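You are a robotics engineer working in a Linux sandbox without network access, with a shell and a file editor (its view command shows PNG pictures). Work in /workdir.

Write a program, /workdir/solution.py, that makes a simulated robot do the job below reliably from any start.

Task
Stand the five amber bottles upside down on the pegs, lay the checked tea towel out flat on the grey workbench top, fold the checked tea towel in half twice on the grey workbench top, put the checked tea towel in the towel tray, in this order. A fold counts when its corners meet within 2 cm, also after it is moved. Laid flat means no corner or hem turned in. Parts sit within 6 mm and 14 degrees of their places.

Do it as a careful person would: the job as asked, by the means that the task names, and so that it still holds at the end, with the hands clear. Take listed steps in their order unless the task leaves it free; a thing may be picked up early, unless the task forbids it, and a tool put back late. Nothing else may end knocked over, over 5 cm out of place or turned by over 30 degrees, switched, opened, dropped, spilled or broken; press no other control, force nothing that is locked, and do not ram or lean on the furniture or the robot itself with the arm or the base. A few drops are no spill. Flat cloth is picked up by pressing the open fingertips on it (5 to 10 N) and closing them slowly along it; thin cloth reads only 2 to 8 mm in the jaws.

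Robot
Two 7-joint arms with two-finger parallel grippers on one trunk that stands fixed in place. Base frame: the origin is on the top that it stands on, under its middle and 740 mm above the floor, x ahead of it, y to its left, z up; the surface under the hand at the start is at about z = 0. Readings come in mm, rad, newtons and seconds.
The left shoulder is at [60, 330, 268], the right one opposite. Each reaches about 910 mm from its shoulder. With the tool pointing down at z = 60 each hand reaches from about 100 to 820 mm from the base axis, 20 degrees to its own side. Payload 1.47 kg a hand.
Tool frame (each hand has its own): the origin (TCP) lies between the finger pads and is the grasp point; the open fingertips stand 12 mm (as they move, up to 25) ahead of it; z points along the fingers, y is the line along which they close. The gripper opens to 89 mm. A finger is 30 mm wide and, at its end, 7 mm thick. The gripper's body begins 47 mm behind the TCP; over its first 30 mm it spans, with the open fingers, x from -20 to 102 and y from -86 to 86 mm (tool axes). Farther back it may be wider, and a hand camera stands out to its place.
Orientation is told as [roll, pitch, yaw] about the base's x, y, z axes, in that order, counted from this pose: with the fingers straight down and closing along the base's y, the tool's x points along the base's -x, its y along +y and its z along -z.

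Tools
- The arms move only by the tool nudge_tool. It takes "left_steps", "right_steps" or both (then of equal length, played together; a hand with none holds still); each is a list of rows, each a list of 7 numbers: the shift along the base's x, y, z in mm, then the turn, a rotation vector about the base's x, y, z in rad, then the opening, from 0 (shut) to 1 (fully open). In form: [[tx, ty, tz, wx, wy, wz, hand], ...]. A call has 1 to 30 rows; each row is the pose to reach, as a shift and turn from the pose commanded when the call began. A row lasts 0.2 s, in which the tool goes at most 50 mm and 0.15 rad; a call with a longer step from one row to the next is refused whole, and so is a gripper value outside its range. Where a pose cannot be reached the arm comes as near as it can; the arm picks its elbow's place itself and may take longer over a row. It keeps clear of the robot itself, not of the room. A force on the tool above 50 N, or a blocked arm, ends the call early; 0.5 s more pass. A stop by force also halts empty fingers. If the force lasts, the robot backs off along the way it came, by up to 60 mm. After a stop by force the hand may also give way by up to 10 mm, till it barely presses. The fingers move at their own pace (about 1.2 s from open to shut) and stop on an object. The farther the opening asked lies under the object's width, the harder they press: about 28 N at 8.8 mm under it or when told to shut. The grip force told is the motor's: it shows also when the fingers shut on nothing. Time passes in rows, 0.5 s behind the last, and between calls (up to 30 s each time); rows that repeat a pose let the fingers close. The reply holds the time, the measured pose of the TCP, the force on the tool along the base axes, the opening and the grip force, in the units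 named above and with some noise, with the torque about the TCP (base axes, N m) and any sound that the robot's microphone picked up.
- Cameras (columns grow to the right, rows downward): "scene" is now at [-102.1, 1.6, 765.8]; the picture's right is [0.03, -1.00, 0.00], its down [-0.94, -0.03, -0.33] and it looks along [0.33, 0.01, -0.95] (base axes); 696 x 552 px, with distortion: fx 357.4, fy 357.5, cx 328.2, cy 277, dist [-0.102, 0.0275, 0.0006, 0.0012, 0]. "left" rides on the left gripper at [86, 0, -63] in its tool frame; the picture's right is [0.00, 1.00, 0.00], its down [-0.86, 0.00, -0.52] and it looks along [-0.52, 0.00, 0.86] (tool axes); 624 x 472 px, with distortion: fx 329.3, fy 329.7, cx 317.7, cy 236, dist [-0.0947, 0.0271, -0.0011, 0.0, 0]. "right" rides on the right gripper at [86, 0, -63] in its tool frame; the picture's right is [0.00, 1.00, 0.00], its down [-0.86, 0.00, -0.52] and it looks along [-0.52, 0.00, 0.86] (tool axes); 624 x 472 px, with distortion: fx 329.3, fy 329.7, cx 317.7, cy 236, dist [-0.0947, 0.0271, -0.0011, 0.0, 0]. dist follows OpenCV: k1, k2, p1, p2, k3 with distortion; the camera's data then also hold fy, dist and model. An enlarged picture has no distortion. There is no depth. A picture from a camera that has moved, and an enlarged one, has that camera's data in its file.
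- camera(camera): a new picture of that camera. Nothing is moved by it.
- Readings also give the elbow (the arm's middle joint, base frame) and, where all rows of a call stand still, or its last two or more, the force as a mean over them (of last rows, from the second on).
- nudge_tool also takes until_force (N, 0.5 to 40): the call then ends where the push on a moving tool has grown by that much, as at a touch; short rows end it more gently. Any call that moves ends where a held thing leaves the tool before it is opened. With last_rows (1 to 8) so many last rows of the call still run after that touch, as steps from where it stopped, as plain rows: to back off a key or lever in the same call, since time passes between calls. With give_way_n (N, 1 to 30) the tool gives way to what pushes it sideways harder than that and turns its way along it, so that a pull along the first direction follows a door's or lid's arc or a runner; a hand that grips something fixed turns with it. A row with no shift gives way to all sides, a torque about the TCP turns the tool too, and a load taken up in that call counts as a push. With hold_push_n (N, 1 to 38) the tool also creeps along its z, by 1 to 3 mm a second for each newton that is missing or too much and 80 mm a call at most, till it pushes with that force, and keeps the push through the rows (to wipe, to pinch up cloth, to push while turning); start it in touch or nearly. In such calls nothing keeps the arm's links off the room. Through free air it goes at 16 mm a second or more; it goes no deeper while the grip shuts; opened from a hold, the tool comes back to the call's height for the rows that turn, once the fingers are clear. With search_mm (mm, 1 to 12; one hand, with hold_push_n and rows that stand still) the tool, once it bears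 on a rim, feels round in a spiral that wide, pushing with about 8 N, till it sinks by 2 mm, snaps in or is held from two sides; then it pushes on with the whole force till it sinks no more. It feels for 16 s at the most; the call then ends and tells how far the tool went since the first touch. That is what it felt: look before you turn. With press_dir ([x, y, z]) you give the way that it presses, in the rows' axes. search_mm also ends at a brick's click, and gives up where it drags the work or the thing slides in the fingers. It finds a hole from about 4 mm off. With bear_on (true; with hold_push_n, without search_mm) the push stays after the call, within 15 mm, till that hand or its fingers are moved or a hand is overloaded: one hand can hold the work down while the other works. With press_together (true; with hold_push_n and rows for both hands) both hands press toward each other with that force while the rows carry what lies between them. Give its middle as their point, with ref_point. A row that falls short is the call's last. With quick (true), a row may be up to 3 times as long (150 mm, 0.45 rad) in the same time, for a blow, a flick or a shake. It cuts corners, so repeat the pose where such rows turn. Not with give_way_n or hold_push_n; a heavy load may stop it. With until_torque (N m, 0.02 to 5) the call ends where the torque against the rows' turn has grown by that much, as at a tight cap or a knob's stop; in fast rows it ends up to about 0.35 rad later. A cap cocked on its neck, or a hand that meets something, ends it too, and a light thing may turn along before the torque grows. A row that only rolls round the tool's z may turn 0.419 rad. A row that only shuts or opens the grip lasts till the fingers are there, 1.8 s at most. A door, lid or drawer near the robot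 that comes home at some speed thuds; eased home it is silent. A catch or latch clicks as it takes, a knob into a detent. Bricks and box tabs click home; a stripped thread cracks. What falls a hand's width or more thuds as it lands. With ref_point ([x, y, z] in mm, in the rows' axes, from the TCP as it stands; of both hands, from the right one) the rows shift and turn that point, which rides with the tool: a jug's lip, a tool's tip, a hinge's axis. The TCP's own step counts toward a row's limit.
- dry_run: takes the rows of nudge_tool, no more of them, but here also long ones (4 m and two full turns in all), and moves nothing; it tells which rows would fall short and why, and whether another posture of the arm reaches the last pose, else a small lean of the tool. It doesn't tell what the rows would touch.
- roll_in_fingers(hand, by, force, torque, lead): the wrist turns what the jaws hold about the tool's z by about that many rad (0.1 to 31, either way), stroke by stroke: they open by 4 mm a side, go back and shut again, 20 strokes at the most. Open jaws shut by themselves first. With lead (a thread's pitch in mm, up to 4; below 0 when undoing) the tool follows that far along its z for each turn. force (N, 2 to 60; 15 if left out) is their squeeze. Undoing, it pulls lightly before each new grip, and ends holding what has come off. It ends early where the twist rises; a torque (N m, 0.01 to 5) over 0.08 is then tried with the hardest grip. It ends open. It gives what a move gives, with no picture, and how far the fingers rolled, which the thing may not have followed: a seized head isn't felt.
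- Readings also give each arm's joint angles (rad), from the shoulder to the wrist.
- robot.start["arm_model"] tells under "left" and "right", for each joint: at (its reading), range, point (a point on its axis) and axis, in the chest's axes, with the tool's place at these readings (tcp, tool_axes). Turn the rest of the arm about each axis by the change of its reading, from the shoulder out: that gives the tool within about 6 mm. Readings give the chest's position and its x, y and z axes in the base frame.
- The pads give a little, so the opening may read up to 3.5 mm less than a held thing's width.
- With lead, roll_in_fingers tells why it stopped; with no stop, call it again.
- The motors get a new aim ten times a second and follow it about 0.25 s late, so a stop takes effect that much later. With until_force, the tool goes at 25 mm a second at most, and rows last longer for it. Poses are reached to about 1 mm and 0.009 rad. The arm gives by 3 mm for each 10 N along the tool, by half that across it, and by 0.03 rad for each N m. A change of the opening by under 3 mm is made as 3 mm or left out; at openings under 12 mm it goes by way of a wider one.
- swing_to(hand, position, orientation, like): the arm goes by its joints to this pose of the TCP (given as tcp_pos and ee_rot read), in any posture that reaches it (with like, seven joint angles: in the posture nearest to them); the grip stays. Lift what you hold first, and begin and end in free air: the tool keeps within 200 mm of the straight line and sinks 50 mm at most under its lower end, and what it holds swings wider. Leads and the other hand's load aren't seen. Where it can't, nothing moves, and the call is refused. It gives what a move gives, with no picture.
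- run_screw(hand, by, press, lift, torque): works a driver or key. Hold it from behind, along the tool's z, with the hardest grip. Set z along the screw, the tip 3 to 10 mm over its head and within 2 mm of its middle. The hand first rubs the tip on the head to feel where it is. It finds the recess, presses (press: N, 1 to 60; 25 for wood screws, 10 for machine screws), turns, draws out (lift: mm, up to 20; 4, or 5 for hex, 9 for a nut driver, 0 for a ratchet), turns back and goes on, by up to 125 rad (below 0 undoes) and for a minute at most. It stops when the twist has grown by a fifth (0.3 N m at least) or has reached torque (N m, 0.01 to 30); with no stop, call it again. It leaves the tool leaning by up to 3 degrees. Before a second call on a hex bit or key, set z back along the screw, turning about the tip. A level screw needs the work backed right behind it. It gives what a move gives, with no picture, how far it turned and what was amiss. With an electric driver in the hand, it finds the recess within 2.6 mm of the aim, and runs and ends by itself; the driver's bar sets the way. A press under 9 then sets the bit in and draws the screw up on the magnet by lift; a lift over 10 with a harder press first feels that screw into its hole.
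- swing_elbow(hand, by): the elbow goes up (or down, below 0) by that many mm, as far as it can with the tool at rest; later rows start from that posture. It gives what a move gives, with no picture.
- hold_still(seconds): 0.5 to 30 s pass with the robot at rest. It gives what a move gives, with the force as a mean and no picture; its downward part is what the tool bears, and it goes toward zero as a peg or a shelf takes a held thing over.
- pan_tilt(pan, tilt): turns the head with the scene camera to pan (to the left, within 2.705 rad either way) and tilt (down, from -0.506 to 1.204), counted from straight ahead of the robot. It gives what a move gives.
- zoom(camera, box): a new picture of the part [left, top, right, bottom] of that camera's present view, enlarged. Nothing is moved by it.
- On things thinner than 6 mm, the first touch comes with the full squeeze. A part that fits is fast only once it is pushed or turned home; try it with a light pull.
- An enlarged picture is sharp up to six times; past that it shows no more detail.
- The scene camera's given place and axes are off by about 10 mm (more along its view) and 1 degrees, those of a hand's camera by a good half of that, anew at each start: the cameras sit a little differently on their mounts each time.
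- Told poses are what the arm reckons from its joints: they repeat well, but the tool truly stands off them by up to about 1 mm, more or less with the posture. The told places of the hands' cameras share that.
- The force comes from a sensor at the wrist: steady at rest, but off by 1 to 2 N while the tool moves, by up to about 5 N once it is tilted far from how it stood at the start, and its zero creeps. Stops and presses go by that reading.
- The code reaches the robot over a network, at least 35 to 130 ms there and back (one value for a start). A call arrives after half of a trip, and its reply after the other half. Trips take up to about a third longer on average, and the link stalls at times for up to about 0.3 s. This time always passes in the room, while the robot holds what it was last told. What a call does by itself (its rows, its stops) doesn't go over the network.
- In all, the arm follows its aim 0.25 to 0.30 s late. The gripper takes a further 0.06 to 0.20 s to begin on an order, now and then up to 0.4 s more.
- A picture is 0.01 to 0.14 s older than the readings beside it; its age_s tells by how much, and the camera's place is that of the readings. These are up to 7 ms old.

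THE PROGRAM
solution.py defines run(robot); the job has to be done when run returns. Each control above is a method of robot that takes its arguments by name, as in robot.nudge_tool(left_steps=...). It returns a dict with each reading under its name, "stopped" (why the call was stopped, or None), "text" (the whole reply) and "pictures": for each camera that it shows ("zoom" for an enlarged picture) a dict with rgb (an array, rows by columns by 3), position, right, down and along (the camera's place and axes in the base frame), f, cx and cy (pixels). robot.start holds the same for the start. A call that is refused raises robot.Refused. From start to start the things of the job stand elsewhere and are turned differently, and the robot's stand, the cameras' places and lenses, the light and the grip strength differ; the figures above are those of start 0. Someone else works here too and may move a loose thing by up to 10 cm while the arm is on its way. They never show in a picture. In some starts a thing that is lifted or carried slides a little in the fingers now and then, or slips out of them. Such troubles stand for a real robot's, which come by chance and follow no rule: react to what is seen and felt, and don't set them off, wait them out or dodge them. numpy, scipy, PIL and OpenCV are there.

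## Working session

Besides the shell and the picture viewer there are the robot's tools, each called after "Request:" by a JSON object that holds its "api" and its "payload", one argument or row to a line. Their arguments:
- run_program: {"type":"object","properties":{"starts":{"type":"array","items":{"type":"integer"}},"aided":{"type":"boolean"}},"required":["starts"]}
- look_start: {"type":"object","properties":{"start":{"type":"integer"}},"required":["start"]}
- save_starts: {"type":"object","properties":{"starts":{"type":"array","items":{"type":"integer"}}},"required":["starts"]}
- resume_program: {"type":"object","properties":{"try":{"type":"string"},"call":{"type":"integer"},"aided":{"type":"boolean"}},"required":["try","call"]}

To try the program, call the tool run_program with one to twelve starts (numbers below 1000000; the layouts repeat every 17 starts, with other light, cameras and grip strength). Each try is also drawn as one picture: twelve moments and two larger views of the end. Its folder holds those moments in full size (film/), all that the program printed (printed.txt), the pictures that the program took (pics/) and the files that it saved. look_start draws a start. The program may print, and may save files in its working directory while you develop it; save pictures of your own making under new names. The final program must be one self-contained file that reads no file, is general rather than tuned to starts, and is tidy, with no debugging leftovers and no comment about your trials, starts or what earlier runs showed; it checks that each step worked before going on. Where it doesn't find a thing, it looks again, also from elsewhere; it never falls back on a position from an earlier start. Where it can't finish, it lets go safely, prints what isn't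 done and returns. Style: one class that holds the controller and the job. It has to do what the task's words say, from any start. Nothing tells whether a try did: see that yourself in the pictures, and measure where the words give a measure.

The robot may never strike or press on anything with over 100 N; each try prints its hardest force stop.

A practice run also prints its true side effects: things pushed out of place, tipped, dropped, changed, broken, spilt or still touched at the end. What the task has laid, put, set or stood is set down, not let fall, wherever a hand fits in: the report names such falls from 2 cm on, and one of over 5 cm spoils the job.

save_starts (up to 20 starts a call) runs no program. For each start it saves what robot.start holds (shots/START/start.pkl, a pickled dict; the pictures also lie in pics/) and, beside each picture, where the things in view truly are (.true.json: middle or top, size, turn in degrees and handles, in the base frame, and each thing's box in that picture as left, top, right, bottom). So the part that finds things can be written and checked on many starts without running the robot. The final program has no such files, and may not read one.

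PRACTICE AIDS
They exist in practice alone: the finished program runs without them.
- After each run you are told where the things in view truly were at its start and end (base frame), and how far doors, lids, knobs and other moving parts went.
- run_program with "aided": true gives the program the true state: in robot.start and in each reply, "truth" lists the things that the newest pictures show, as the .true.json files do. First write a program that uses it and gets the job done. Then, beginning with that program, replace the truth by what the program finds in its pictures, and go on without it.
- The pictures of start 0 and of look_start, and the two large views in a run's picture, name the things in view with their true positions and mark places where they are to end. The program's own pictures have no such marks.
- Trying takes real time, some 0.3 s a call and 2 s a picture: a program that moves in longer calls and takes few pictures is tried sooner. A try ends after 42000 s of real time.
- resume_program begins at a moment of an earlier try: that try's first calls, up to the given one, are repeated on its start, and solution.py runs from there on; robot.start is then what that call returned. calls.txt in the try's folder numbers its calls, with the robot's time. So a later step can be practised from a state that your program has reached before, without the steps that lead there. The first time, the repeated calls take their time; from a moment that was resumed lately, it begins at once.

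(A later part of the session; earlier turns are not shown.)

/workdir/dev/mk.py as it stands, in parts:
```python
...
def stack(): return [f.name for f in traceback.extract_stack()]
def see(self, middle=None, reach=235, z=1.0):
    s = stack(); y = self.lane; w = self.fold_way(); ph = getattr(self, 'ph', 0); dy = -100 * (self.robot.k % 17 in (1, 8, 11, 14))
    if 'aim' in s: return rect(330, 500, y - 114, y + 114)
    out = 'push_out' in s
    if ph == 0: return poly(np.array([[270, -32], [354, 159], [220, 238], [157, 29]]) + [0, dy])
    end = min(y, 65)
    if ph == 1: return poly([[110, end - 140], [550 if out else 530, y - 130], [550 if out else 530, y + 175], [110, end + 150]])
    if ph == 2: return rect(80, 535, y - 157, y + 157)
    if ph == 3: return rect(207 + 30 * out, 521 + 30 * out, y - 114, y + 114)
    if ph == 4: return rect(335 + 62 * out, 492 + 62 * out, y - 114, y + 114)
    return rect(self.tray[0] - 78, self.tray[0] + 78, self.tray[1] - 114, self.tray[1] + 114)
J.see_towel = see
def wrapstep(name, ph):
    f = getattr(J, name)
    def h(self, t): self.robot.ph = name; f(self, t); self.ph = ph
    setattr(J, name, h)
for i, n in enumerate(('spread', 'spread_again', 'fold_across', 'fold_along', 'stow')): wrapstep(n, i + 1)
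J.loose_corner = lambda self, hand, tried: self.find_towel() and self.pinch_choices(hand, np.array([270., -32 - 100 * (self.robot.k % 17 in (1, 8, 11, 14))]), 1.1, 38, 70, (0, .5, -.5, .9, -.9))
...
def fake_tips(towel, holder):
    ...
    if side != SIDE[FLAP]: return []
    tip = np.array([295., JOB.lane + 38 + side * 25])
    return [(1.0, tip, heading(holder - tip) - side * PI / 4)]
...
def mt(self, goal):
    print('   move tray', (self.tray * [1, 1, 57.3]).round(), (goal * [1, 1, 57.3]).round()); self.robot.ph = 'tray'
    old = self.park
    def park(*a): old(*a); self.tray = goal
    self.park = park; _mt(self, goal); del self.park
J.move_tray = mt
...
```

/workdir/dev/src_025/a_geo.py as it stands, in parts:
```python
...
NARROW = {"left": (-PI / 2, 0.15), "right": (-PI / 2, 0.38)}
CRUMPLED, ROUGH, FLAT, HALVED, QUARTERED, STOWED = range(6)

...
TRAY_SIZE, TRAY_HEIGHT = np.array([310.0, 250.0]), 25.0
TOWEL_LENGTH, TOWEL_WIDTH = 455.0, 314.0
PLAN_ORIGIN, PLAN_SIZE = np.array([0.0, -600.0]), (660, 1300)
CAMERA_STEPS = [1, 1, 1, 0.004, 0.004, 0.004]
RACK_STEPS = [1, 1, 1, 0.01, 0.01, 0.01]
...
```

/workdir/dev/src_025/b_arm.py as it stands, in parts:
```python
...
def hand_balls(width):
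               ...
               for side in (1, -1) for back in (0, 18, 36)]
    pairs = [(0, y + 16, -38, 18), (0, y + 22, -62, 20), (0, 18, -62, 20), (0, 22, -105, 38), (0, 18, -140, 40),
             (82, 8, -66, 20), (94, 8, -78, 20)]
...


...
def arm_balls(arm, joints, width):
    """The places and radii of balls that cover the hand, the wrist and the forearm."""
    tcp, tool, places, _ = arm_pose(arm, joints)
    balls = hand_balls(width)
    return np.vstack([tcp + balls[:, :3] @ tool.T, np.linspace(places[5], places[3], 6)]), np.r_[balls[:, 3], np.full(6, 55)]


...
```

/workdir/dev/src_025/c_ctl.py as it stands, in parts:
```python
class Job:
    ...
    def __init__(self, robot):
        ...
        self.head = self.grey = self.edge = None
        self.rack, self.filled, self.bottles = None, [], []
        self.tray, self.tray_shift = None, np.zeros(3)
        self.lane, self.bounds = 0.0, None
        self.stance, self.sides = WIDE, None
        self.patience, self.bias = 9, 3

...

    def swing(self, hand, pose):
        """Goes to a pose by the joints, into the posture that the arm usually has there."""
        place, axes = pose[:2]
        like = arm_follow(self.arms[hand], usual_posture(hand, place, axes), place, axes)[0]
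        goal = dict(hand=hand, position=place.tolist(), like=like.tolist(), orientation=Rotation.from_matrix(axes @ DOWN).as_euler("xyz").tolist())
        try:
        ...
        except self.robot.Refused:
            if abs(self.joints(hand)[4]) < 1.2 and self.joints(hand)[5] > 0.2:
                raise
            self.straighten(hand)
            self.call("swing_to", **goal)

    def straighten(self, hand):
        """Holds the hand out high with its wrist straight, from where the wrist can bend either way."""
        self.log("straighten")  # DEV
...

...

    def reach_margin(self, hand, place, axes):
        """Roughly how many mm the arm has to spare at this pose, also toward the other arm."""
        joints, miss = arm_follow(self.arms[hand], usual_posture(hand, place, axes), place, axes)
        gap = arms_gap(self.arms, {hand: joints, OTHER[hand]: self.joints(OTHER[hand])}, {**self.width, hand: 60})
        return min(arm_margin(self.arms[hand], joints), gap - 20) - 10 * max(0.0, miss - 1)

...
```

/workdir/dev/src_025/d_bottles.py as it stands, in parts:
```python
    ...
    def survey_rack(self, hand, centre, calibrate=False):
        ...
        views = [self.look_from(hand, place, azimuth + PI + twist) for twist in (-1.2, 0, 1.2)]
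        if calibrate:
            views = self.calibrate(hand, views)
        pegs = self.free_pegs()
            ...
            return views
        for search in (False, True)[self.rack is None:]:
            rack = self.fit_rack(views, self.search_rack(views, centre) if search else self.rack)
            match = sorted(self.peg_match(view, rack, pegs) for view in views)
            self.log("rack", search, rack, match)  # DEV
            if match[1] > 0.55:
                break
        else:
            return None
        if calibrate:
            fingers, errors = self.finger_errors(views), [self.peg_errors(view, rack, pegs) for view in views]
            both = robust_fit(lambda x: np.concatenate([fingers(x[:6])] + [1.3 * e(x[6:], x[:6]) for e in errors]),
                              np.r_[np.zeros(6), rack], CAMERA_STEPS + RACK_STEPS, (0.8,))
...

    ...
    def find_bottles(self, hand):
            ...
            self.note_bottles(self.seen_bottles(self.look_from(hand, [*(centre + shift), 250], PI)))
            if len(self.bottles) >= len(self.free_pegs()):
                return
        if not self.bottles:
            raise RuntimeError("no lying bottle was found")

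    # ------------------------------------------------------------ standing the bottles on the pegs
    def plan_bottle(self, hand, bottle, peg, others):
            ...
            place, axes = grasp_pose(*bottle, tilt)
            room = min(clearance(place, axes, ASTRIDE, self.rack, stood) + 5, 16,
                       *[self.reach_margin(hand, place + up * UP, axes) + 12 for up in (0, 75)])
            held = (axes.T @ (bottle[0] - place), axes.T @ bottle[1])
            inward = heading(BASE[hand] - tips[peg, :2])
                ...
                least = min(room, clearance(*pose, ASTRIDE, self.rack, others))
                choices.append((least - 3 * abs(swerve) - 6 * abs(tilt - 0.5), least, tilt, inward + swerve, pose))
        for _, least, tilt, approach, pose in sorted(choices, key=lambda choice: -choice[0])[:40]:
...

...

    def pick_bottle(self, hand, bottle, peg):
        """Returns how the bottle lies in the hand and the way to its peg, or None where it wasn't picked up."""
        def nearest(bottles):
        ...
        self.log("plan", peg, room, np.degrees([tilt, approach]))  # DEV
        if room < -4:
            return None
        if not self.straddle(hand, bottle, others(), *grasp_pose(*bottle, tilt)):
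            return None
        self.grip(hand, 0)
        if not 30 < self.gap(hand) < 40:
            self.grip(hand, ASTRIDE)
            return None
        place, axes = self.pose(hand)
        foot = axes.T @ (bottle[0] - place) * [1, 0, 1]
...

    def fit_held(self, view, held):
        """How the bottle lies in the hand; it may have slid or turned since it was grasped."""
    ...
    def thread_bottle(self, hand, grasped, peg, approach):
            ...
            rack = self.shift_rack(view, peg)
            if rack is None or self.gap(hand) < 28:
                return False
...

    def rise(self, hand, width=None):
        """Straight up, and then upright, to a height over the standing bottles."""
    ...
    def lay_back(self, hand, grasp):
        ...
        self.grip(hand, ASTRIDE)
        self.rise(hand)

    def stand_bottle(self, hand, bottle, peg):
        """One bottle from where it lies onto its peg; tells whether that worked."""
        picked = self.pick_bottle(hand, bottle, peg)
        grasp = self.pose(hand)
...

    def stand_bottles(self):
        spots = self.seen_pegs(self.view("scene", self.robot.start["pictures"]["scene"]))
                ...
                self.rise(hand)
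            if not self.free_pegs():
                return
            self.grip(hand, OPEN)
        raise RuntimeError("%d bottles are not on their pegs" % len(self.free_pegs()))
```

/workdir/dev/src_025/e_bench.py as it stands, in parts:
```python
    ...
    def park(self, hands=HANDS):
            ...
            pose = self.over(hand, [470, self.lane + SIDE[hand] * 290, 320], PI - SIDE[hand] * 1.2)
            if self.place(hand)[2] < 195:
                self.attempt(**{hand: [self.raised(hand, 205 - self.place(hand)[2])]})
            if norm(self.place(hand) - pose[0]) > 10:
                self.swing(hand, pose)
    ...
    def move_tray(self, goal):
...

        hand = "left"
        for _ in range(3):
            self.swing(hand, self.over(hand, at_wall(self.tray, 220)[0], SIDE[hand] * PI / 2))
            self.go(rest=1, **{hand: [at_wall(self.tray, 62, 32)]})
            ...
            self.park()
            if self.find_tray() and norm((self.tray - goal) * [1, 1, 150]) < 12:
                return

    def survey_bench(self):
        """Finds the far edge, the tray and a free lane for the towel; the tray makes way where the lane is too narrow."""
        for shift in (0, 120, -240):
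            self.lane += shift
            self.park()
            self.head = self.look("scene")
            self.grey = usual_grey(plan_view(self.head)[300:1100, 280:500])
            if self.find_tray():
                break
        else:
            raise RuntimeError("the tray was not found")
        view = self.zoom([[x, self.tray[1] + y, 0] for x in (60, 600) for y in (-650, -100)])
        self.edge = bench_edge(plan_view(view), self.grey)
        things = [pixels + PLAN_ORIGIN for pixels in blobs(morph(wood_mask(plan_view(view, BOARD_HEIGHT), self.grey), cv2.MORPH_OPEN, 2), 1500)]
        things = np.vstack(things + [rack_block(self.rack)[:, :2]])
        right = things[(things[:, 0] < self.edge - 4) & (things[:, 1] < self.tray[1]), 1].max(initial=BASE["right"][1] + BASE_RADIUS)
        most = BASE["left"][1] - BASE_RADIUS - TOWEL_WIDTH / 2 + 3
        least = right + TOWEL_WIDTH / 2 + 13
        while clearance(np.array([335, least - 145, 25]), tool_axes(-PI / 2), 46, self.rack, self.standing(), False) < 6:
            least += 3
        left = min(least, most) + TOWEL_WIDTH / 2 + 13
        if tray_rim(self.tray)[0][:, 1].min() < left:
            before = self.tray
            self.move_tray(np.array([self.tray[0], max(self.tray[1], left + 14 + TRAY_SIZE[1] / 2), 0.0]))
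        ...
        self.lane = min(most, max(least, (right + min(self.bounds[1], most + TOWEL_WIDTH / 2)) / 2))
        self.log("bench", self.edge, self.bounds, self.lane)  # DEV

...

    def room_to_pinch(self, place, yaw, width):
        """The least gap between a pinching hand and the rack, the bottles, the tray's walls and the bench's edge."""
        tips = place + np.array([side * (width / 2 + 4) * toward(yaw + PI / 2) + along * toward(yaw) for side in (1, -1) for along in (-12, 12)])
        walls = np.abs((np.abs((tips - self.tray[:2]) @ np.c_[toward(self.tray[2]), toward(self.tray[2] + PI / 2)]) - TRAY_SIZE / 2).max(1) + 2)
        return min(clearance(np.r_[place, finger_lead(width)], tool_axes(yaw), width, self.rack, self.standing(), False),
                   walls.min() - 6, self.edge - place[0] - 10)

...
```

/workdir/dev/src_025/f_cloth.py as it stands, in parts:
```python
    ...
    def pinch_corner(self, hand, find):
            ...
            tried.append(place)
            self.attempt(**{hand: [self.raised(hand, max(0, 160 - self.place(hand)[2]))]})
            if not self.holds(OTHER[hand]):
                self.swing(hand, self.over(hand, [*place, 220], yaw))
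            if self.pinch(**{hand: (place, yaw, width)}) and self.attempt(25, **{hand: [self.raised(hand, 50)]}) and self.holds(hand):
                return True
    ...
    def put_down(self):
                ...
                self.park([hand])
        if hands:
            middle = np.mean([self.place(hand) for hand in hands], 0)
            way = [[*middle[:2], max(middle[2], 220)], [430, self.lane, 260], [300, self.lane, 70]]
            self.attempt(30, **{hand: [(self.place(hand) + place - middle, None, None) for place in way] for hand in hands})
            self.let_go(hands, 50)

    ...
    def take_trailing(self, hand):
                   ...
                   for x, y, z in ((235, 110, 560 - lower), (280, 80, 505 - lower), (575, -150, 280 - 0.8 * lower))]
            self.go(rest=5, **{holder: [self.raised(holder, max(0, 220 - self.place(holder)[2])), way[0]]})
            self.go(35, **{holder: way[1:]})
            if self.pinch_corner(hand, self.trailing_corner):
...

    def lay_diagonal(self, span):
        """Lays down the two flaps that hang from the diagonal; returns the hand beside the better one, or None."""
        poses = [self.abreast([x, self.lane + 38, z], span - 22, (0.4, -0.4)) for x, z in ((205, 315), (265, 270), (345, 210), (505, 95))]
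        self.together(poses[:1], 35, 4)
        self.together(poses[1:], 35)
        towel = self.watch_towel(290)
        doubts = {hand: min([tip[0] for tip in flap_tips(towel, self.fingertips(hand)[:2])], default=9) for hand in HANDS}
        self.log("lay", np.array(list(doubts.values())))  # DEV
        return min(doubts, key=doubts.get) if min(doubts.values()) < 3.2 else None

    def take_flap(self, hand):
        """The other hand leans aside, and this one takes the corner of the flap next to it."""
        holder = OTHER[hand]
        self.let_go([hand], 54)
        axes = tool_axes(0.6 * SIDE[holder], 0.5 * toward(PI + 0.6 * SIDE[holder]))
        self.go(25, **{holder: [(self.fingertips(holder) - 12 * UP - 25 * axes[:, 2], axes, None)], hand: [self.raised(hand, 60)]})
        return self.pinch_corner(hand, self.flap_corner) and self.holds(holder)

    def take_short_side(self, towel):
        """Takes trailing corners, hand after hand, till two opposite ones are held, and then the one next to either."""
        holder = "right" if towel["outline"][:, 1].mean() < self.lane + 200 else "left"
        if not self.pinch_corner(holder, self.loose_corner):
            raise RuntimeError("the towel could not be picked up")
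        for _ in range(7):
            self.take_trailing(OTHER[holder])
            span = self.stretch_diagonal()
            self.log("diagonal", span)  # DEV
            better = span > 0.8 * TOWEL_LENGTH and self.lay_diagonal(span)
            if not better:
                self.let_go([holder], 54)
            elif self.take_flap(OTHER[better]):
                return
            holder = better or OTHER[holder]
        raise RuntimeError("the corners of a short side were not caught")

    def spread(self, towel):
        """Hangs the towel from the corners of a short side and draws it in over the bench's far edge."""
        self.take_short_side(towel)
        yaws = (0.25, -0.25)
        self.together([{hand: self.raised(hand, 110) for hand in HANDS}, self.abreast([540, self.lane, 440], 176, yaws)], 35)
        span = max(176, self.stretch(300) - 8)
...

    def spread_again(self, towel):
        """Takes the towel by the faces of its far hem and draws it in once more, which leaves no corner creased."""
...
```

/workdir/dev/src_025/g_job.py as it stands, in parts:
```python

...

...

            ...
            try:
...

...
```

```bash
cd /workdir
python3 - <<'E'
exec(open('/workdir/dev/sub.py').read())
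sub('a_geo.py',
 'CRUMPLED, ROUGH, FLAT, HALVED, QUARTERED, STOWED = range(6)', 'CRUMPLED, ROUGH, FLAT, HALVED, TURNED, QUARTERED, STOWED = range(7)',
 'TOWEL_LENGTH, TOWEL_WIDTH = 455.0, 314.0\n', 'TOWEL_LENGTH, TOWEL_WIDTH = 455.0, 314.0\nLANE_WIDTH = 412.0\n')
sub('b_arm.py',
 'pairs = [(0, y + 16, -38, 18), (0, y + 22, -62, 20),', 'pairs = [(0, max(y, 13) + 16, -38, 18), (0, max(y, 13) + 22, -62, 20),',
 '"""The places and radii of balls that cover the hand, the wrist and the forearm."""', '"""The places and radii of balls that cover the hand and the arm."""',
 '    return np.vstack([tcp + balls[:, :3] @ tool.T, np.linspace(places[5], places[3], 6)]), np.r_[balls[:, 3], np.full(6, 55)]\n',
 '''    links = [np.linspace(start, end, 6) for start, end in ((places[5], places[3]), (places[2], places[1]), (places[1], places[1] * [1, 1, 0]))]
    return np.vstack([tcp + balls[:, :3] @ tool.T, *links]), np.r_[balls[:, 3], np.full(6, 55), np.full(12, 65)]
''')
sub('c_ctl.py',
 'self.rack, self.filled, self.bottles = None, [], []\n', 'self.rack, self.filled = None, []\n        self.bottles, self.spots, self.grasp = [], [], None\n',
 '''    def swing(self, hand, pose):
''', '''    def ascend(self, hands, height):
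        """Lifts these hands straight to at least this height, leaning as the arms need it there."""
        ways = {}
        for hand in hands:
            place, axes = self.pose(hand)
            if place[2] < height - 10:
                ways[hand] = [self.raised(hand, min(40, height - place[2])), self.over(hand, [*place[:2], height], yaw_and_lean(axes)[0])]
        return not ways or self.attempt(40, **ways)

    def swing(self, hand, pose):
''',
 '''            if abs(self.joints(hand)[4]) < 1.2 and self.joints(hand)[5] > 0.2:
                raise
''', '''            if not self.contorted(hand):
                raise
''',
 '''    def straighten(self, hand):
''', '''    def contorted(self, hand):
        return abs(self.joints(hand)[4]) > 1.2 or self.joints(hand)[5] < 0.2

    def straighten(self, hand):
''',
 '''    def reach_margin(self, hand, place, axes):
        """Roughly how many mm the arm has to spare at this pose, also toward the other arm."""
        joints, miss = arm_follow(self.arms[hand], usual_posture(hand, place, axes), place, axes)
''', '''    def posture(self, hand, place, axes):
        """The arm's usual joint angles at this pose, and how far they miss it."""
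        return arm_follow(self.arms[hand], usual_posture(hand, place, axes), place, axes)

    def reach_margin(self, hand, place, axes):
        """Roughly how many mm the arm has to spare at this pose, also toward the other arm."""
        joints, miss = self.posture(hand, place, axes)
''',
 '''        like = arm_follow(self.arms[hand], usual_posture(hand, place, axes), place, axes)[0]
''', '''        like = self.posture(hand, place, axes)[0]
''',
 'self.patience, self.bias = 9, 3', 'self.patience = 14')
sub('d_bottles.py',
 ('''        for search in (False, True)[self.rack is None:]:''', '''        if calibrate:
            fingers'''),
 '''        for search in (False, True)[self.rack is None:]:
            start = self.search_rack(views, centre) if search else self.rack
            shifts = (0, -PEG_PITCH, PEG_PITCH) if search and not self.filled else (0,)
            fits = [self.fit_rack(views, start + np.r_[shift * toward(start[3]), np.zeros(4)]) for shift in shifts]
            match, rack = max([(sorted(self.peg_match(view, fit, pegs) for view in views), fit) for fit in fits], key=lambda pair: sum(pair[0]))
            self.log("rack", search, rack, match)  # DEV
            if match[1] > 0.55 and (self.rack is None or abs(rack[2] - self.rack[2]) < 8 and abs(norm(rack[4:]) - norm(self.rack[4:])) < 0.1):
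                break
        else:
            return None
''',
 '''            if len(self.bottles) >= len(self.free_pegs()):
                return
        if not self.bottles:
''', '''            if len(self.bottles) >= len(self.free_pegs()):
                break
        self.spots += self.bottles
        if not self.bottles:
''',
 '''            room = min(clearance(place, axes, ASTRIDE, self.rack, stood) + 5, 16,
                       *[self.reach_margin(hand, place + up * UP, axes) + 12 for up in (0, 75)])
''', '''            room = min(clearance(place, axes, ASTRIDE, self.rack, stood, False) + 5, 16,
                       *[self.reach_margin(hand, place + up * UP, axes) + 12 for up in (0, 75)])
            strain = 6 * abs(tilt - 0.5) + 20 * max(0.0, 0.15 - self.posture(hand, place, axes)[0][5])
''',
 'choices.append((least - 3 * abs(swerve) - 6 * abs(tilt - 0.5), least', 'choices.append((least - 3 * abs(swerve) - strain, least',
 ('''        if room < -4:
            return None
''', '''    def fit_held('''),
 '''        if room < -4:
            self.make_room(hand, bottle, peg, others())
        if room < -4 or not self.take_bottle(hand, bottle, others(), *grasp_pose(*bottle, tilt)):
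            return None
        place, axes = self.grasp
        self.bottles = [other for other in self.bottles if other is not bottle]
        return (axes.T @ (bottle[0] - place) * [1, 0, 1], unit(axes.T @ bottle[1] * [1, 0, 1])), approach

''',
 '''    def pick_bottle(self, hand, bottle, peg):
''', '''    def holds_bottle(self, hand):
        return self.width[hand] == 0 and 28 < self.gap(hand) < 40

    def take_bottle(self, hand, bottle, others, place, axes):
        """Grips a lying bottle and notes where; tells whether that worked."""
        if self.straddle(hand, bottle, others, place, axes):
            self.grip(hand, 0)
            self.grasp = self.pose(hand)
            if self.holds_bottle(hand):
                self.raise_elbow(hand)
                return True
            self.grip(hand, ASTRIDE)
        return False

    def make_room(self, hand, bottle, peg, others):
        """Carries a bottle whose foot is hard to get at to the best free place of those where bottles have lain."""
        def by_shoulder(foot, axis):
            return grasp_pose(foot + 20 * axis, axis, 0.05)

        spots = [(self.plan_bottle(hand, spot, peg, others)[0], spot) for spot in self.spots[:10]
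                 if all(norm(spot[0] + 46 * spot[1] - foot - 46 * axis) > (45 if spot[1] @ axis > 0.97 else 100) for foot, axis in others)]
        room, spot = max(spots, key=lambda pair: pair[0], default=(-99, None))
        if room > 0 and clearance(*by_shoulder(*bottle), ASTRIDE, self.rack, self.standing(), False) > 0:
            if self.take_bottle(hand, bottle, others, *by_shoulder(*bottle)):
                self.grasp = by_shoulder(*spot)
                self.lay_down(hand)

    def pick_bottle(self, hand, bottle, peg):
''',
 'if rack is None or self.gap(hand) < 28:', 'if rack is None or not self.holds_bottle(hand):',
 ('''    def rise(self, hand, width=None):''', '''    def stand_bottles(self):'''),
 '''    def rise(self, hand):
        """Straight up, and then upright, to a height over the standing bottles."""
        first = self.raised(hand, np.clip(240 - self.place(hand)[2], 0, 75))
        yaw = yaw_and_lean(self.pose(hand)[1])[0]
        risen = self.attempt(25, **{hand: [first, self.over(hand, [*first[0][:2], 250], yaw)]})
        if self.contorted(hand) and self.place(hand)[2] > 200:
            self.swing(hand, self.over(hand, [*first[0][:2], 300], yaw))
            return True
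        return risen

    def lay_down(self, hand):
        """Lays a bottle that the hand still holds down at the noted grasp, or else wherever it first touches."""
        if self.holds_bottle(hand):
            place, axes = self.grasp
            for _ in range(3):
                self.rise(hand)
                self.swing(hand, self.over(hand, [*place[:2], 280], yaw_and_lean(axes)[0]))
                if self.attempt(30, **{hand: [(place + 45 * UP, axes, None)]}):
                    break
            self.attempt(4, options=dict(until_force=5), **{hand: [self.raised(hand, place[2] - self.place(hand)[2])]})
            self.grip(hand, ASTRIDE)
        self.rise(hand)

    def stand_bottle(self, hand, bottle, peg):
        """One bottle from where it lies onto its peg; tells whether that worked."""
        picked = self.pick_bottle(hand, bottle, peg)
        if not (self.rise(hand) and picked and self.holds_bottle(hand)):
            return False
        if self.thread_bottle(hand, picked[0], peg, picked[1]):
            self.grip(hand, ASTRIDE)
            self.filled.append(peg)
        up = rack_frame(self.rack)[1][:, 2]
        self.attempt(20, **{hand: [(self.place(hand) + np.clip(240 - self.place(hand)[2], 0, 120) * up, None, None)]})
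        if self.holds_bottle(hand):
            self.lay_down(hand)
        self.grip(hand, OPEN)
        self.find_rack(hand)
        return peg in self.filled

''',
 '''                self.rise(hand)
            if not self.free_pegs():
                return
            self.grip(hand, OPEN)
''', '''            if not self.free_pegs():
                return
            self.lay_down(hand)
            self.grip(hand, OPEN)
''')
sub('e_bench.py',
 '''            if self.place(hand)[2] < 195:
                self.attempt(**{hand: [self.raised(hand, 205 - self.place(hand)[2])]})
''', '''            self.ascend([hand], 205)
''',
 '''        hand = "left"
        for _ in range(3):
''', '''        hand, before = "left", self.tray
        for _ in range(3):
''',
 ('''            if self.find_tray() and norm((self.tray - goal) * [1, 1, 150]) < 12:''', '''        for shift in (0, 120, -240):'''),
 '''            if self.find_tray() and norm((self.tray - goal) * [1, 1, 150]) < 12:
                break
        self.tray_shift += self.tray - before

    def widen_lane(self):
        """Slides the tray aside where the lane is too narrow to turn the towel in; tells whether it had to."""
        narrow = self.find_tray() and self.left_bound() < self.right_bound + LANE_WIDTH - 10
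        if narrow:
            self.move_tray(np.array([self.tray[0], max(self.tray[1], self.right_bound + LANE_WIDTH + TRAY_SIZE[1] / 2), 0.0]))
        return narrow

    def return_tray(self, least):
        """Slides the tray back by as much as it was moved, but keeps its right wall beyond this y."""
        if self.find_tray():
            goal = self.tray - self.tray_shift
            if tray_rim(goal)[0][:, 1].min() < least:
                goal[1:] = max(goal[1], least + TRAY_SIZE[1] / 2), 0.0
            if norm((self.tray - goal) * [1, 1, 90]) > 30:
                self.move_tray(goal)

    def left_bound(self):
        return tray_rim(self.tray)[0][:, 1].min()

    def survey_bench(self):
        """Finds the far edge, the tray and a free lane for the towel."""
''',
 ('''        right = things[(things[:, 0]''', '''        self.log("bench"'''),
 '''        self.right_bound = things[(things[:, 0] < self.edge - 4) & (things[:, 1] < self.tray[1]), 1].max(initial=BASE["right"][1] + BASE_RADIUS)
        least = self.right_bound + TOWEL_WIDTH / 2 + 25
        while clearance(np.array([335, least - 145, 25]), tool_axes(-PI / 2), 46, self.rack, self.standing(), False) < 6:
            least += 3
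        self.lane = min(least, BASE["left"][1] - BASE_RADIUS - TOWEL_WIDTH / 2 + 3)
''',
 'self.log("bench", self.edge, self.bounds, self.lane)', 'self.log("bench", self.edge, self.right_bound, self.lane)',
 '''        walls = np.abs((np.abs((tips - self.tray[:2]) @ np.c_[toward(self.tray[2]), toward(self.tray[2] + PI / 2)]) - TRAY_SIZE / 2).max(1) + 2)
''', '''        outside = self.outside_tray(tips) + 2
''',
 'walls.min() - 6, self.edge', 'max(outside.min(), -outside.max()) - 6, self.edge',
 '''    def room_to_pinch(''', '''    def outside_tray(self, points):
        """How far each point lies outside the tray."""
        return (np.abs((points - self.tray[:2]) @ np.c_[toward(self.tray[2]), toward(self.tray[2] + PI / 2)]) - TRAY_SIZE / 2).max(1)

    def room_to_pinch(''')
sub('c_ctl.py', 'self.lane, self.bounds = 0.0, None', 'self.lane, self.right_bound = 0.0, None')
E
grep -n "bounds\|self.bias\|fold_way" src/*.py
```

```text
src/f_cloth.py:112:            inside = np.clip(list(self.sides.values()), self.bounds[0] + 20, self.bounds[1] - 24)
src/f_cloth.py:205:        end = min(self.lane, max(185 - span / 2, self.bounds[0] + 15 + span / 2))
src/f_cloth.py:226:    def fold_way(self):
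src/f_cloth.py:235:        middle = sides.mean(0) + self.bias * toward(angle)
src/f_cloth.py:236:        way, yaws, hang = self.fold_way(), (PI / 2, -PI / 2), TOWEL_LENGTH / 2 + 24
src/f_cloth.py:257:        corners = self.push_out(towel, NARROW, 16, 162, 3 * self.fold_way())
src/f_cloth.py:258:        free = (1 - self.fold_way()) // 2
src/f_cloth.py:280:        middle = self.push_out(towel, NARROW, 20, 162, 3 * self.fold_way())[:, 1].mean()
src/g_job.py:13:        in_lane = square < 0.3 and self.bounds[0] - 70 < corners[:, 1].min() and corners[:, 1].max() < self.bounds[1] + 70
```

```bash
cd /workdir && python3 - <<'E'
exec(open('/workdir/dev/sub.py').read())
sub('c_ctl.py',
 '''    def contorted(self, hand):
''', '''    def attempt_swing(self, hand, pose):
        try:
            self.swing(hand, pose)
        except self.robot.Refused:
            return False
        return True

    def contorted(self, hand):
''')
sub('d_bottles.py',
 '''            self.swing(hand, self.over(hand, [*first[0][:2], 300], yaw))
            return True
''', '''            return self.attempt_swing(hand, self.over(hand, [*first[0][:2], 300], yaw))
''',
 '''                self.swing(hand, self.over(hand, [*place[:2], 280], yaw_and_lean(axes)[0]))
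                if self.attempt(30, **{hand: [(place + 45 * UP, axes, None)]}):
''', '''                above = self.over(hand, [*place[:2], 280], yaw_and_lean(axes)[0])
                self.attempt_swing(hand, above)
                if self.attempt(30, **{hand: [above, (place + 45 * UP, axes, None)]}):
''')
sub('f_cloth.py',
 '''            self.attempt(**{hand: [self.raised(hand, max(0, 160 - self.place(hand)[2]))]})
            if not self.holds(OTHER[hand]):
                self.swing(hand, self.over(hand, [*place, 220], yaw))
''', '''            self.ascend([hand], 160)
            if not (self.holds(OTHER[hand]) or self.attempt_swing(hand, self.over(hand, [*place, 220], yaw))):
                continue
''',
 '''        if hands:
            middle = np.mean([self.place(hand) for hand in hands], 0)
            way = [[*middle[:2], max(middle[2], 220)], [430, self.lane, 260], [300, self.lane, 70]]
''', '''        if hands:
            self.ascend(hands, 220)
            middle = np.mean([self.place(hand) for hand in hands], 0)
            way = [[430, self.lane, 260], [300, self.lane, 70]]
''',
 'self.bounds[0] + 20, self.bounds[1] - 24', 'self.right_bound + 20, self.left_bound() - 24',
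 '''            self.go(rest=5, **{holder: [self.raised(holder, max(0, 220 - self.place(holder)[2])), way[0]]})
''', '''            self.ascend([holder], 220)
            self.go(rest=5, **{holder: way[:1]})
''',
 ('''    def lay_diagonal(self, span):''', '''    def spread_again(self, towel):'''),
 '''    def lay_diagonal(self, span):
        """Lays down the two flaps that hang from the diagonal; returns the hand beside the better one and its length."""
        poses = [self.abreast([x, self.lane + 38, z], span - slack, (0.4, -0.4))
                 for x, z, slack in ((200, 355, 12), (255, 285, 15), (335, 212, 20), (480, 100, 22))]
        self.together(poses[:1], 35, 4)
        self.together(poses[1:], 35)
        towel = self.watch_towel(290)
        flaps = [(doubt, hand, norm(tip - self.fingertips(hand)[:2])) for hand in HANDS
                 for doubt, tip, _ in flap_tips(towel, self.fingertips(hand)[:2]) if doubt < 3.2]
        self.log("lay", [(round(float(a), 1), b, int(c)) for a, b, c in flaps])  # DEV
        return min(flaps, default=(0, None, 0))[1:]

    def take_flap(self, hand):
        """The other hand leans aside, and this one lets go and takes the corner of the flap next to it."""
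        holder = OTHER[hand]
        self.go(20, **{hand: [(self.place(hand) - [30, 12 * SIDE[hand], 15], None, None)]})
        self.let_go([hand], 54)
        axes = tool_axes(0.6 * SIDE[holder], 0.5 * toward(PI + 0.6 * SIDE[holder]))
        self.go(25, **{holder: [(self.fingertips(holder) - 15 * UP - 25 * axes[:, 2], axes, None)], hand: [self.raised(hand, 75)]})
        return self.pinch_corner(hand, self.flap_corner) and self.holds(holder)

    def stretch_short_side(self):
        """Hangs the towel from both hands beyond the bench's edge and draws it nearly taut; returns their distance."""
        self.together([{hand: self.raised(hand, 110) for hand in HANDS}, self.abreast([540, self.lane, 440], 176, (0.25, -0.25))], 35)
        span = max(176, self.stretch(300) - 8)
        self.log("short", span)  # DEV
        return span

    def take_short_side(self, towel):
        """Takes trailing corners, hand after hand, till two opposite ones are held, and then the one next to either;
        goes on from that one till the two are well apart, and returns their distance."""
        holder = "right" if towel["outline"][:, 1].mean() < self.lane + 200 else "left"
        if not self.pinch_corner(holder, self.loose_corner):
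            raise RuntimeError("the towel could not be picked up")
        for rounds in range(8):
            self.take_trailing(OTHER[holder])
            span = self.stretch_diagonal()
            self.log("diagonal", span)  # DEV
            better, length = self.lay_diagonal(span) if span > 0.8 * TOWEL_LENGTH else (None, 0)
            if better and not self.take_flap(OTHER[better]):
                holder = better
                continue
            span = self.stretch_short_side() if length > 226 - 4 * rounds else 0
            if span > 203 - 3 * rounds:
                return span
            self.let_go([better or holder], 54)
            holder = OTHER[better or holder]
        raise RuntimeError("the corners of a short side were not caught")

    def spread(self, towel):
        """Hangs the towel from the corners of a short side and draws it in over the bench's far edge."""
        def clear_of_rack(x, y, z, tuck):
            for up in range(0, 130, 6):
                poses = self.abreast([x, y, z + up], span, (0.25, -0.25), tucks=tuck)
                if all(clearance(*pose[:2], 30, self.rack, self.standing(), False) > 8 for pose in poses.values()):
                    break
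            return poses

        span = self.take_short_side(towel)
        end = min(self.lane, max(185 - span / 2, self.right_bound + 15 + span / 2))
        way = [(570, self.lane, 330, 0), (400, self.lane, 170, 0.2), *np.linspace((300, self.lane, 125, 0.3), (200, end, 85, 0.2), 5),
               (175, end, 68, 0.15), (150, end, 50, 0.1)]
        self.together([clear_of_rack(*step) for step in way], 30)
        self.let_go(HANDS, 30)
        self.ascend(HANDS, 180)
        self.together([self.abreast([330, self.lane, 230], 300, (0.6, -0.6))], 45)

''',
 ('''    def fold_way(self):''', None),
 '''    def fold_over(self, towel, stance, span, offset, flush):
        """Takes the towel by its far side and turns that over onto the near side, flush with the edges at these hands."""
        corners = self.push_out(towel, stance, 16, span, offset)
        height = (corners[1:3, 0].mean() - corners[::3, 0].mean()) / 2 + (8 if len(flush) > 1 else -17)
        insets = {hand: corner[1] - self.sides[hand] for hand, corner in zip(HANDS, corners[2:0:-1])}
        depths = np.array([np.interp(self.sides[hand], corners[1:3, 1], corners[1:3, 0]) - self.edge for hand in HANDS])
        self.take_hem()
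        self.together(self.hem_way([(self.edge + 2, 100, 0.3), (self.edge + 22, height, 0.1)]), 20, 1)
        lower = self.watch_towel()
        near = np.array([rim(lower, self.sides[hand], -1) for hand in HANDS])
        rise = lower["outline"][np.abs(lower["outline"][:, 0] - near.mean() - 38) < 12, 1]
        shift = np.mean([SIDE[hand] * (SIDE[hand] * rise).max() - insets[hand] - self.sides[hand] for hand in flush])
        self.log("aim", near, depths, shift)  # DEV
        self.shift_sides(np.clip(shift, -30, 30))
        x = near + np.clip(depths, 8, 24) + 4
        way = [(x + 195, 212, 0.05), (x + 120, 138, -0.05), (x + 55, 88, -0.15), (x + 12, 32, -0.25), (x, 16, -0.25)]
        self.together(self.hem_way([step for step in way if step[1] < height + 10]), 18, 1)
        self.peek("over")  # DEV
        self.drop_hem()

    def fold_across(self, towel):
        self.fold_over(towel, WIDE, TOWEL_WIDTH - 52, 0, HANDS)

    def turn_towel(self, towel, goal=PI / 2, width=80, lead=0):
        """Presses the fingertips on the doubled towel near its short sides and turns it till those face along x."""
        def poses(angle, middle, up=0):
            """With the towel's long axis turned by this angle from y, and its corners clear of the edge and the rack."""
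            reach = np.abs([toward(angle), toward(angle + PI / 2)]).T @ [TOWEL_LENGTH / 4, TOWEL_WIDTH / 2]
            middle = np.array([min(middle[0], self.edge - 5 - reach[0]), max(middle[1], self.right_bound + 10 + reach[1])]) if up == 0 else middle
            return {hand: (np.r_[middle + SIDE[hand] * (span / 2 * toward(angle + PI / 2) - lead * toward(angle)), finger_lead(width) + 3 + up],
                           tool_axes(angle + SIDE[hand] * PI / 2), width) for hand in HANDS}

        corners = fit_sheet(towel)[0]
        axis = max(corners[2] + corners[3] - corners[0] - corners[1], corners[0] + corners[3] - corners[1] - corners[2], key=norm)
        start, middle, span = (heading(axis) - PI / 4) % PI - PI / 4, corners.mean(0), TOWEL_WIDTH - 62
        for hand, (place, axes, _) in poses(start, middle, 190).items():
            self.swing(hand, (place, axes))
        self.together([poses(start, middle, up) for up in (60, 4)], 35, 1)
        shares = np.linspace(0, 1, 25)[1:]
        way = [poses(start + share * (goal - start), middle + share * np.array([0, self.lane - middle[1]])) for share in shares]
        way = [poses(start, middle, 4)] * 4 + [{hand: (place + 4 * UP, axes, width) for hand, (place, axes, _) in pose.items()} for pose in way + way[-1:]]
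        self.attempt(25, options=dict(hold_push_n=5, press_dir=[0, 0, -1]), **{hand: [pose[hand] for pose in way] for hand in HANDS})
        self.peek("turned")  # DEV
        self.together([{hand: self.raised(hand, 110) for hand in HANDS}], 30)
        if goal:
            self.go(left=[self.over("left", [330, self.lane + 170, 250], PI / 2)], right=[self.over("right", [500, self.lane - 170, 270], -PI / 2)])

    def fold_along(self, towel):
        self.fold_over(towel, NARROW, 162, 3, ["right"])

    def stow(self, towel):
        """Takes the folded towel by its spine and lays it down in the tray."""
        self.return_tray(towel["outline"][:, 1].max() + 14)
        middle = self.push_out(self.watch_towel(), NARROW, 20, 162, 3)[:, 1].mean()
        self.take_hem()
        for tilt in (0.15, 0.8, 0.35):
            if self.gap("right") > 7.5:
                self.grip("right", 20)
                self.go(10, right=[(*self.hem_way([(self.edge - 8, 28, tilt)])[0]["right"][:2], None)])
                self.grip("right", 0)
                self.log("regrip", tilt, self.gap("right"))  # DEV
        if not self.holds(*HANDS):
            raise RuntimeError("the towel slipped out")
        self.together(self.hem_way([(self.edge - 28, 90, 0.4), (self.edge - 73, 185, 0.2)]), 25)

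        def over_tray(along, z):
            centre, angle = self.tray[:2], self.tray[2]
            places = {hand: np.r_[centre + along * toward(angle) + (self.sides[hand] - middle) * toward(angle + PI / 2), z] for hand in HANDS}
            return self.hem_poses(places, (np.interp(places["left"][0], [210, 300, 380], [0.65, 0.4, 0.3]), 0.15), 0, angle)
        self.together([over_tray(-95, 185)], 30, 3)
        self.peek("hang3")  # DEV
        self.together([over_tray(*step) for step in ((-95, 155), (-65, 125), (-20, 92), (70, 38), (108, 22))], 18, 1)
        self.peek("down")  # DEV
        self.drop_hem()
        self.go(right=[self.over("right", [430, self.tray[1] - 220, 250], -PI / 2)], left=[self.over("left", [420, self.tray[1] + 180, 250], -PI / 2)])
''')
open('/workdir/src/g_job.py','w').write('''
    # ------------------------------------------------------------ the job

    def towel_state(self, towel, highest):
        """How far the towel has come, judged by its outline, but no further than highest."""
        corners, missing = fit_sheet(towel)
        right, far, left, near = side_lengths(corners)
        deep, wide = np.array([right, left]), np.array([far, near])
        square = abs(heading(corners[1] + corners[2] - corners[0] - corners[3]))
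        in_lane = self.right_bound - 70 < corners[:, 1].min() and corners[:, 1].max() < self.left_bound() + 70

        def measures(depth, width):
            return np.all(np.abs(deep - depth) < 16) and np.all(np.abs(wide - width) < 16)
        self.log("state", highest, corners.round().astype(int).tolist(), side_lengths(corners).round(1), missing.round(1).tolist())  # DEV
        box = np.sort(cv2.minAreaRect(towel["outline"].astype(np.float32))[1])
        turned = measures(TOWEL_WIDTH, TOWEL_LENGTH / 2)
        tests = {STOWED: np.all(np.abs(box - [TOWEL_WIDTH / 2 + 5, TOWEL_LENGTH / 4 * 2 + 5]) < 18) and self.outside_tray(towel["outline"]).max() < 3,
                 QUARTERED: in_lane and square < 0.3 and measures(TOWEL_WIDTH / 2, TOWEL_LENGTH / 2),
                 TURNED: in_lane and square < 0.2 and turned,
                 HALVED: in_lane and (turned or measures(TOWEL_LENGTH / 2, TOWEL_WIDTH)),
                 FLAT: in_lane and square < 0.3 and deep.min() > 0.965 * TOWEL_LENGTH and wide.min() > 0.96 * TOWEL_WIDTH and missing.max() < 10,
                 ROUGH: in_lane and square < 0.3 and deep.min() > 0.7 * TOWEL_LENGTH and far > 0.88 * TOWEL_WIDTH and missing[1:3].max() < 25,
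                 CRUMPLED: True}
        return max(state for state, passed in tests.items() if passed and state <= highest)

    def handle_towel(self):
        """Looks at the towel and takes the next step from the state that it is in, till it lies folded in the tray."""
        steps = (self.spread, self.spread_again, self.fold_across, self.turn_towel, self.fold_along, self.stow)
        towel, state = self.find_towel(), CRUMPLED
        for _ in range(self.patience):
            try:
                if state in (CRUMPLED, HALVED) and self.widen_lane():
                    towel = self.find_towel()
                steps[state](towel)
            except self.troubles as trouble:
                print("trying again, as", trouble)
                self.log("TROUBLE", str(trouble)[:150])  # DEV
                self.put_down()
            self.park()
            towel = self.find_towel(self.tray[1], 7.0) if state == QUARTERED and self.find_tray() else self.find_towel()
            state = self.towel_state(towel, max(state + 1, FLAT))
            self.log("STATE", state)  # DEV
            if state == STOWED:
                return
        raise RuntimeError("the towel is not folded and in the tray")

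    def tidy_up(self):
        """Takes the hands clear, and slides the tray back if it had to make way."""
        self.park()
        if self.tray_shift.any():
            self.return_tray(-np.inf)

    def work(self):
        """Takes the job's steps in their order; where one can't be finished, it says what isn't done."""
        undone = ["standing the bottles on the pegs", "spreading, folding and stowing the towel", "tidying up"]
        try:
            self.calibrate_head() or self.calibrate_head()
            self.stand_bottles()
            undone.pop(0)
            self.survey_bench()
            self.handle_towel()
            undone.pop(0)
        except self.troubles as trouble:
            print("stopped, as", trouble)
            self.log("STOPPED", str(trouble)[:150])  # DEV
        try:
            self.tidy_up()
            undone.pop()
        except self.troubles as trouble:
            print("stopped, as", trouble)
        print("not done: " + "; ".join(undone) if undone else "done")
'''.replace('TOWEL_LENGTH / 4 * 2 + 5','TOWEL_LENGTH / 2 + 5'))
E
python3 - <<'E'
s=open('/workdir/dev/mk.py').read()
a=s.index("def see(self"); b=s.index("J.see_towel = see")
s=s[:a]+'''def see(self, middle=None, reach=235, z=1.0):
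    s = stack(); y = self.lane; ph = getattr(self, 'ph', 0); dy = -100 * (self.robot.k % 17 in (1, 8, 11, 14))
    out = 'push_out' in s
    if 'fold_over' in s and not out: return rect(288, 500, y - 157, y + 157) if ph == 2 else rect(335, 500, y - 114, y + 114)
    if ph == 0: return poly(np.array([[270, -32], [354, 159], [220, 238], [157, 29]]) + [0, dy])
    end = min(y, 65)
    if ph == 1: return poly([[110, end - 140], [550 if out else 530, y - 130], [550 if out else 530, y + 175], [110, end + 150]])
    if ph == 2: return rect(80 + 16 * out, 535 + 16 * out, y - 157, y + 157)
    if ph == 3: return rect(288, 515, y - 157, y + 157)
    if ph == 4: return rect(216 + 21 * out, 530 + 21 * out, y - 114, y + 114)
    if ph == 5: return rect(335 + 62 * out, 492 + 62 * out, y - 114, y + 114)
    return rect(self.tray[0] - 28, self.tray[0] + 128, self.tray[1] - 114, self.tray[1] + 114)
'''+s[b:]
s=s.replace("'fold_across', 'fold_along'","'fold_across', 'turn_towel', 'fold_along'").replace("def h(self, t): self.robot.ph = name; f(self, t); self.ph = ph","def h(self, t, *a): self.robot.ph = name; f(self, t, *a); self.ph = ph")
s=s.replace("tip = np.array([295., JOB.lane + 38 + side * 25])","tip = np.array([280., JOB.lane + 38 + side * 25])")
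s=s.replace("self.robot.ph = 'tray'\n","ph = self.robot.ph; self.robot.ph = 'tray'\n").replace("_mt(self, goal); del self.park","_mt(self, goal); del self.park; self.robot.ph = ph")
open('/workdir/dev/mk.py','w').write(s)
E
./build.sh x4 && FLAP=left python3 dev/mk.py q 0 1 2 3 4 2>&1 | cut -c1-200
```

```text
== 0
   bench 535.5 -144.81 37.19
   move tray [328. 337.  16.] [328. 392.   0.]
   pinch right [287.24   1.87] -0.47 70
   pinch left [310.58  91.31] 0.91 54
   pinch right [316.97  98.66] -0.04 46
83 fold_across ascend {'ELBOW': -109} l[290, 173, 205]
   move tray [328. 392.   0.] [328. 337.  16.]
   move tray [328. 337.  16.] [328. 392.   0.]
   pinch left [287.24   1.87] 2.67 70
   pinch right [315.03 114.22] -1.3 54
   pinch right [316.95  98.36] -0.05 46
208 fold_across ascend {'ELBOW': -109} l[290, 173, 205]
   move tray [328. 392.   0.] [328. 337.  16.]
   move tray [328. 337.  16.] [328. 392.   0.]
   pinch left [287.24   1.87] 2.67 70
   pinch right [315.03 114.22] -1.3 54
   pinch right [316.95  98.36] -0.05 46
   move tray [328. 392.   0.] [328. 337.  16.]
Traceback (most recent call last):
  File "<string>", line 1776, in run
  File "<string>", line 1803, in experiment
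  File "<string>", line 1717, in handle_towel
RuntimeError: the towel is not folded and in the tray

calls 325 time 744
== 1
   bench 535.5 -221.0 -39.0
   move tray [302. 237.  -8.] [302. 316.   0.]
   pinch right [287.24 -98.13] -0.47 70
   pinch left [310.58  15.11] 0.91 54
   pinch right [316.97  22.46] -0.04 46
83 fold_across ascend {'ELBOW': -111} r[290, -175, 205]
   move tray [302. 316.   0.] [302. 237.  -8.]
   move tray [302. 237.  -8.] [302. 316.   0.]
   pinch left [287.24 -98.13] 2.67 70
   pinch right [315.03  38.03] -1.3 54
   pinch right [316.95  22.17] -0.05 46
208 fold_across ascend {'ELBOW': -111} r[290, -175, 205]
   move tray [302. 316.   0.] [302. 237.  -8.]
   move tray [302. 237.  -8.] [302. 316.   0.]
   pinch left [287.24 -98.13] 2.67 70
   pinch right [315.03  38.03] -1.3 54
   pinch right [316.95  22.17] -0.05 46
   move tray [302. 316.   0.] [302. 237.  -8.]
Traceback (most recent call last):
  File "<string>", line 1776, in run
  File "<string>", line 1803, in experiment
  File "<string>", line 1717, in handle_towel
RuntimeError: the towel is not folded and in the tray

calls 325 time 762
== 2
   bench 535.5 -89.31 104.69
   move tray [348. 373.   4.] [348. 448.   0.]
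   pinch right [287.24   1.87] -0.47 70
   pinch left [310.58 158.8 ] 0.91 54
   pinch right [316.97 166.15] -0.04 46
64 spread_again drop_hem {'ELBOW': -106} l[102, 241, 163] r[103, -31, 163]
65 spread_again spread_again {'ELBOW': -101} l[330, 255, 230] r[330, -45, 230]
79 fold_across fold_over {'LIMIT left': (19, 4)} l[302, 241, 40] r[301, -31, 40]
80 fold_across drop_hem {'LIMIT left': (0, 4), 'ELBOW': -192} l[290, 241, 154] r[290, -31, 154]
106 fold_along ascend {'ELBOW': -119} l[337, 209, 205]
   move tray [348. 448.   0.] [348. 373.   4.]
calls 134 time 312
== 3
   bench 535.5 -115.55 66.45
   move tray [324. 399.   1.] [324. 421.   0.]
   pinch right [287.24   1.87] -0.47 70
   pinch left [310.58 120.56] 0.91 54
   pinch right [316.97 127.9 ] -0.04 46
79 fold_across fold_over {'LIMIT left': (21, 4)} l[301, 202, 40] r[301, -70, 40]
80 fold_across drop_hem {'LIMIT left': (0, 4), 'ELBOW': -123} l[290, 202, 154] r[290, -70, 154]
84 fold_across ascend {'ELBOW': -119} l[290, 202, 174]
calls 128 time 299
== 4
   bench 535.5 -44.63 111.0
   move tray [313. 382.  11.] [313. 492.   0.]
   pinch right [287.24   1.87] -0.47 70
20 spread pinch {'CLEAR right': 9} r[287, 2, 23]
21 spread pinch {'CLEAR right': 9} r[287, 2, 23]
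   pinch left [310.58 165.11] 0.91 54
   pinch right [316.97 172.46] -0.04 46
43 spread spread {'CLEAR right': 8} l[150, 210, 50] r[150, -30, 50]
63 spread_again spread_again {'CLEAR right': -1} l[111, 247, 53] r[111, -25, 53]
64 spread_again drop_hem {'BASE left': 7, 'CLEAR right': 6, 'ELBOW': -110} l[102, 247, 163] r[103, -25, 163]
65 spread_again spread_again {'ELBOW': -103} l[330, 261, 230] r[330, -39, 230]
79 fold_across fold_over {'FAST left': 19, 'LIMIT left': (19, 4)} l[301, 247, 40] r[301, -25, 40]
80 fold_across drop_hem {'LIMIT left': (0, 4), 'ELBOW': -194} l[290, 247, 154] r[290, -25, 154]
88 turn_towel turn_towel {'LIMIT left': (13, 4)} l[248, 111, 23] r[500, 111, 23]
89 turn_towel turn_towel {'ELBOW': -112} l[248, 111, 133] r[500, 111, 133]
90 turn_towel turn_towel {'ELBOW': -111} l[330, 281, 250] r[500, -59, 270]
105 fold_along drop_hem {'ELBOW': -102} l[337, 216, 155] r[337, 7, 155]
106 fold_along ascend {'ELBOW': -122} l[337, 216, 205]
   move tray [313. 492.   0.] [313. 382.   0.]
calls 134 time 315
```

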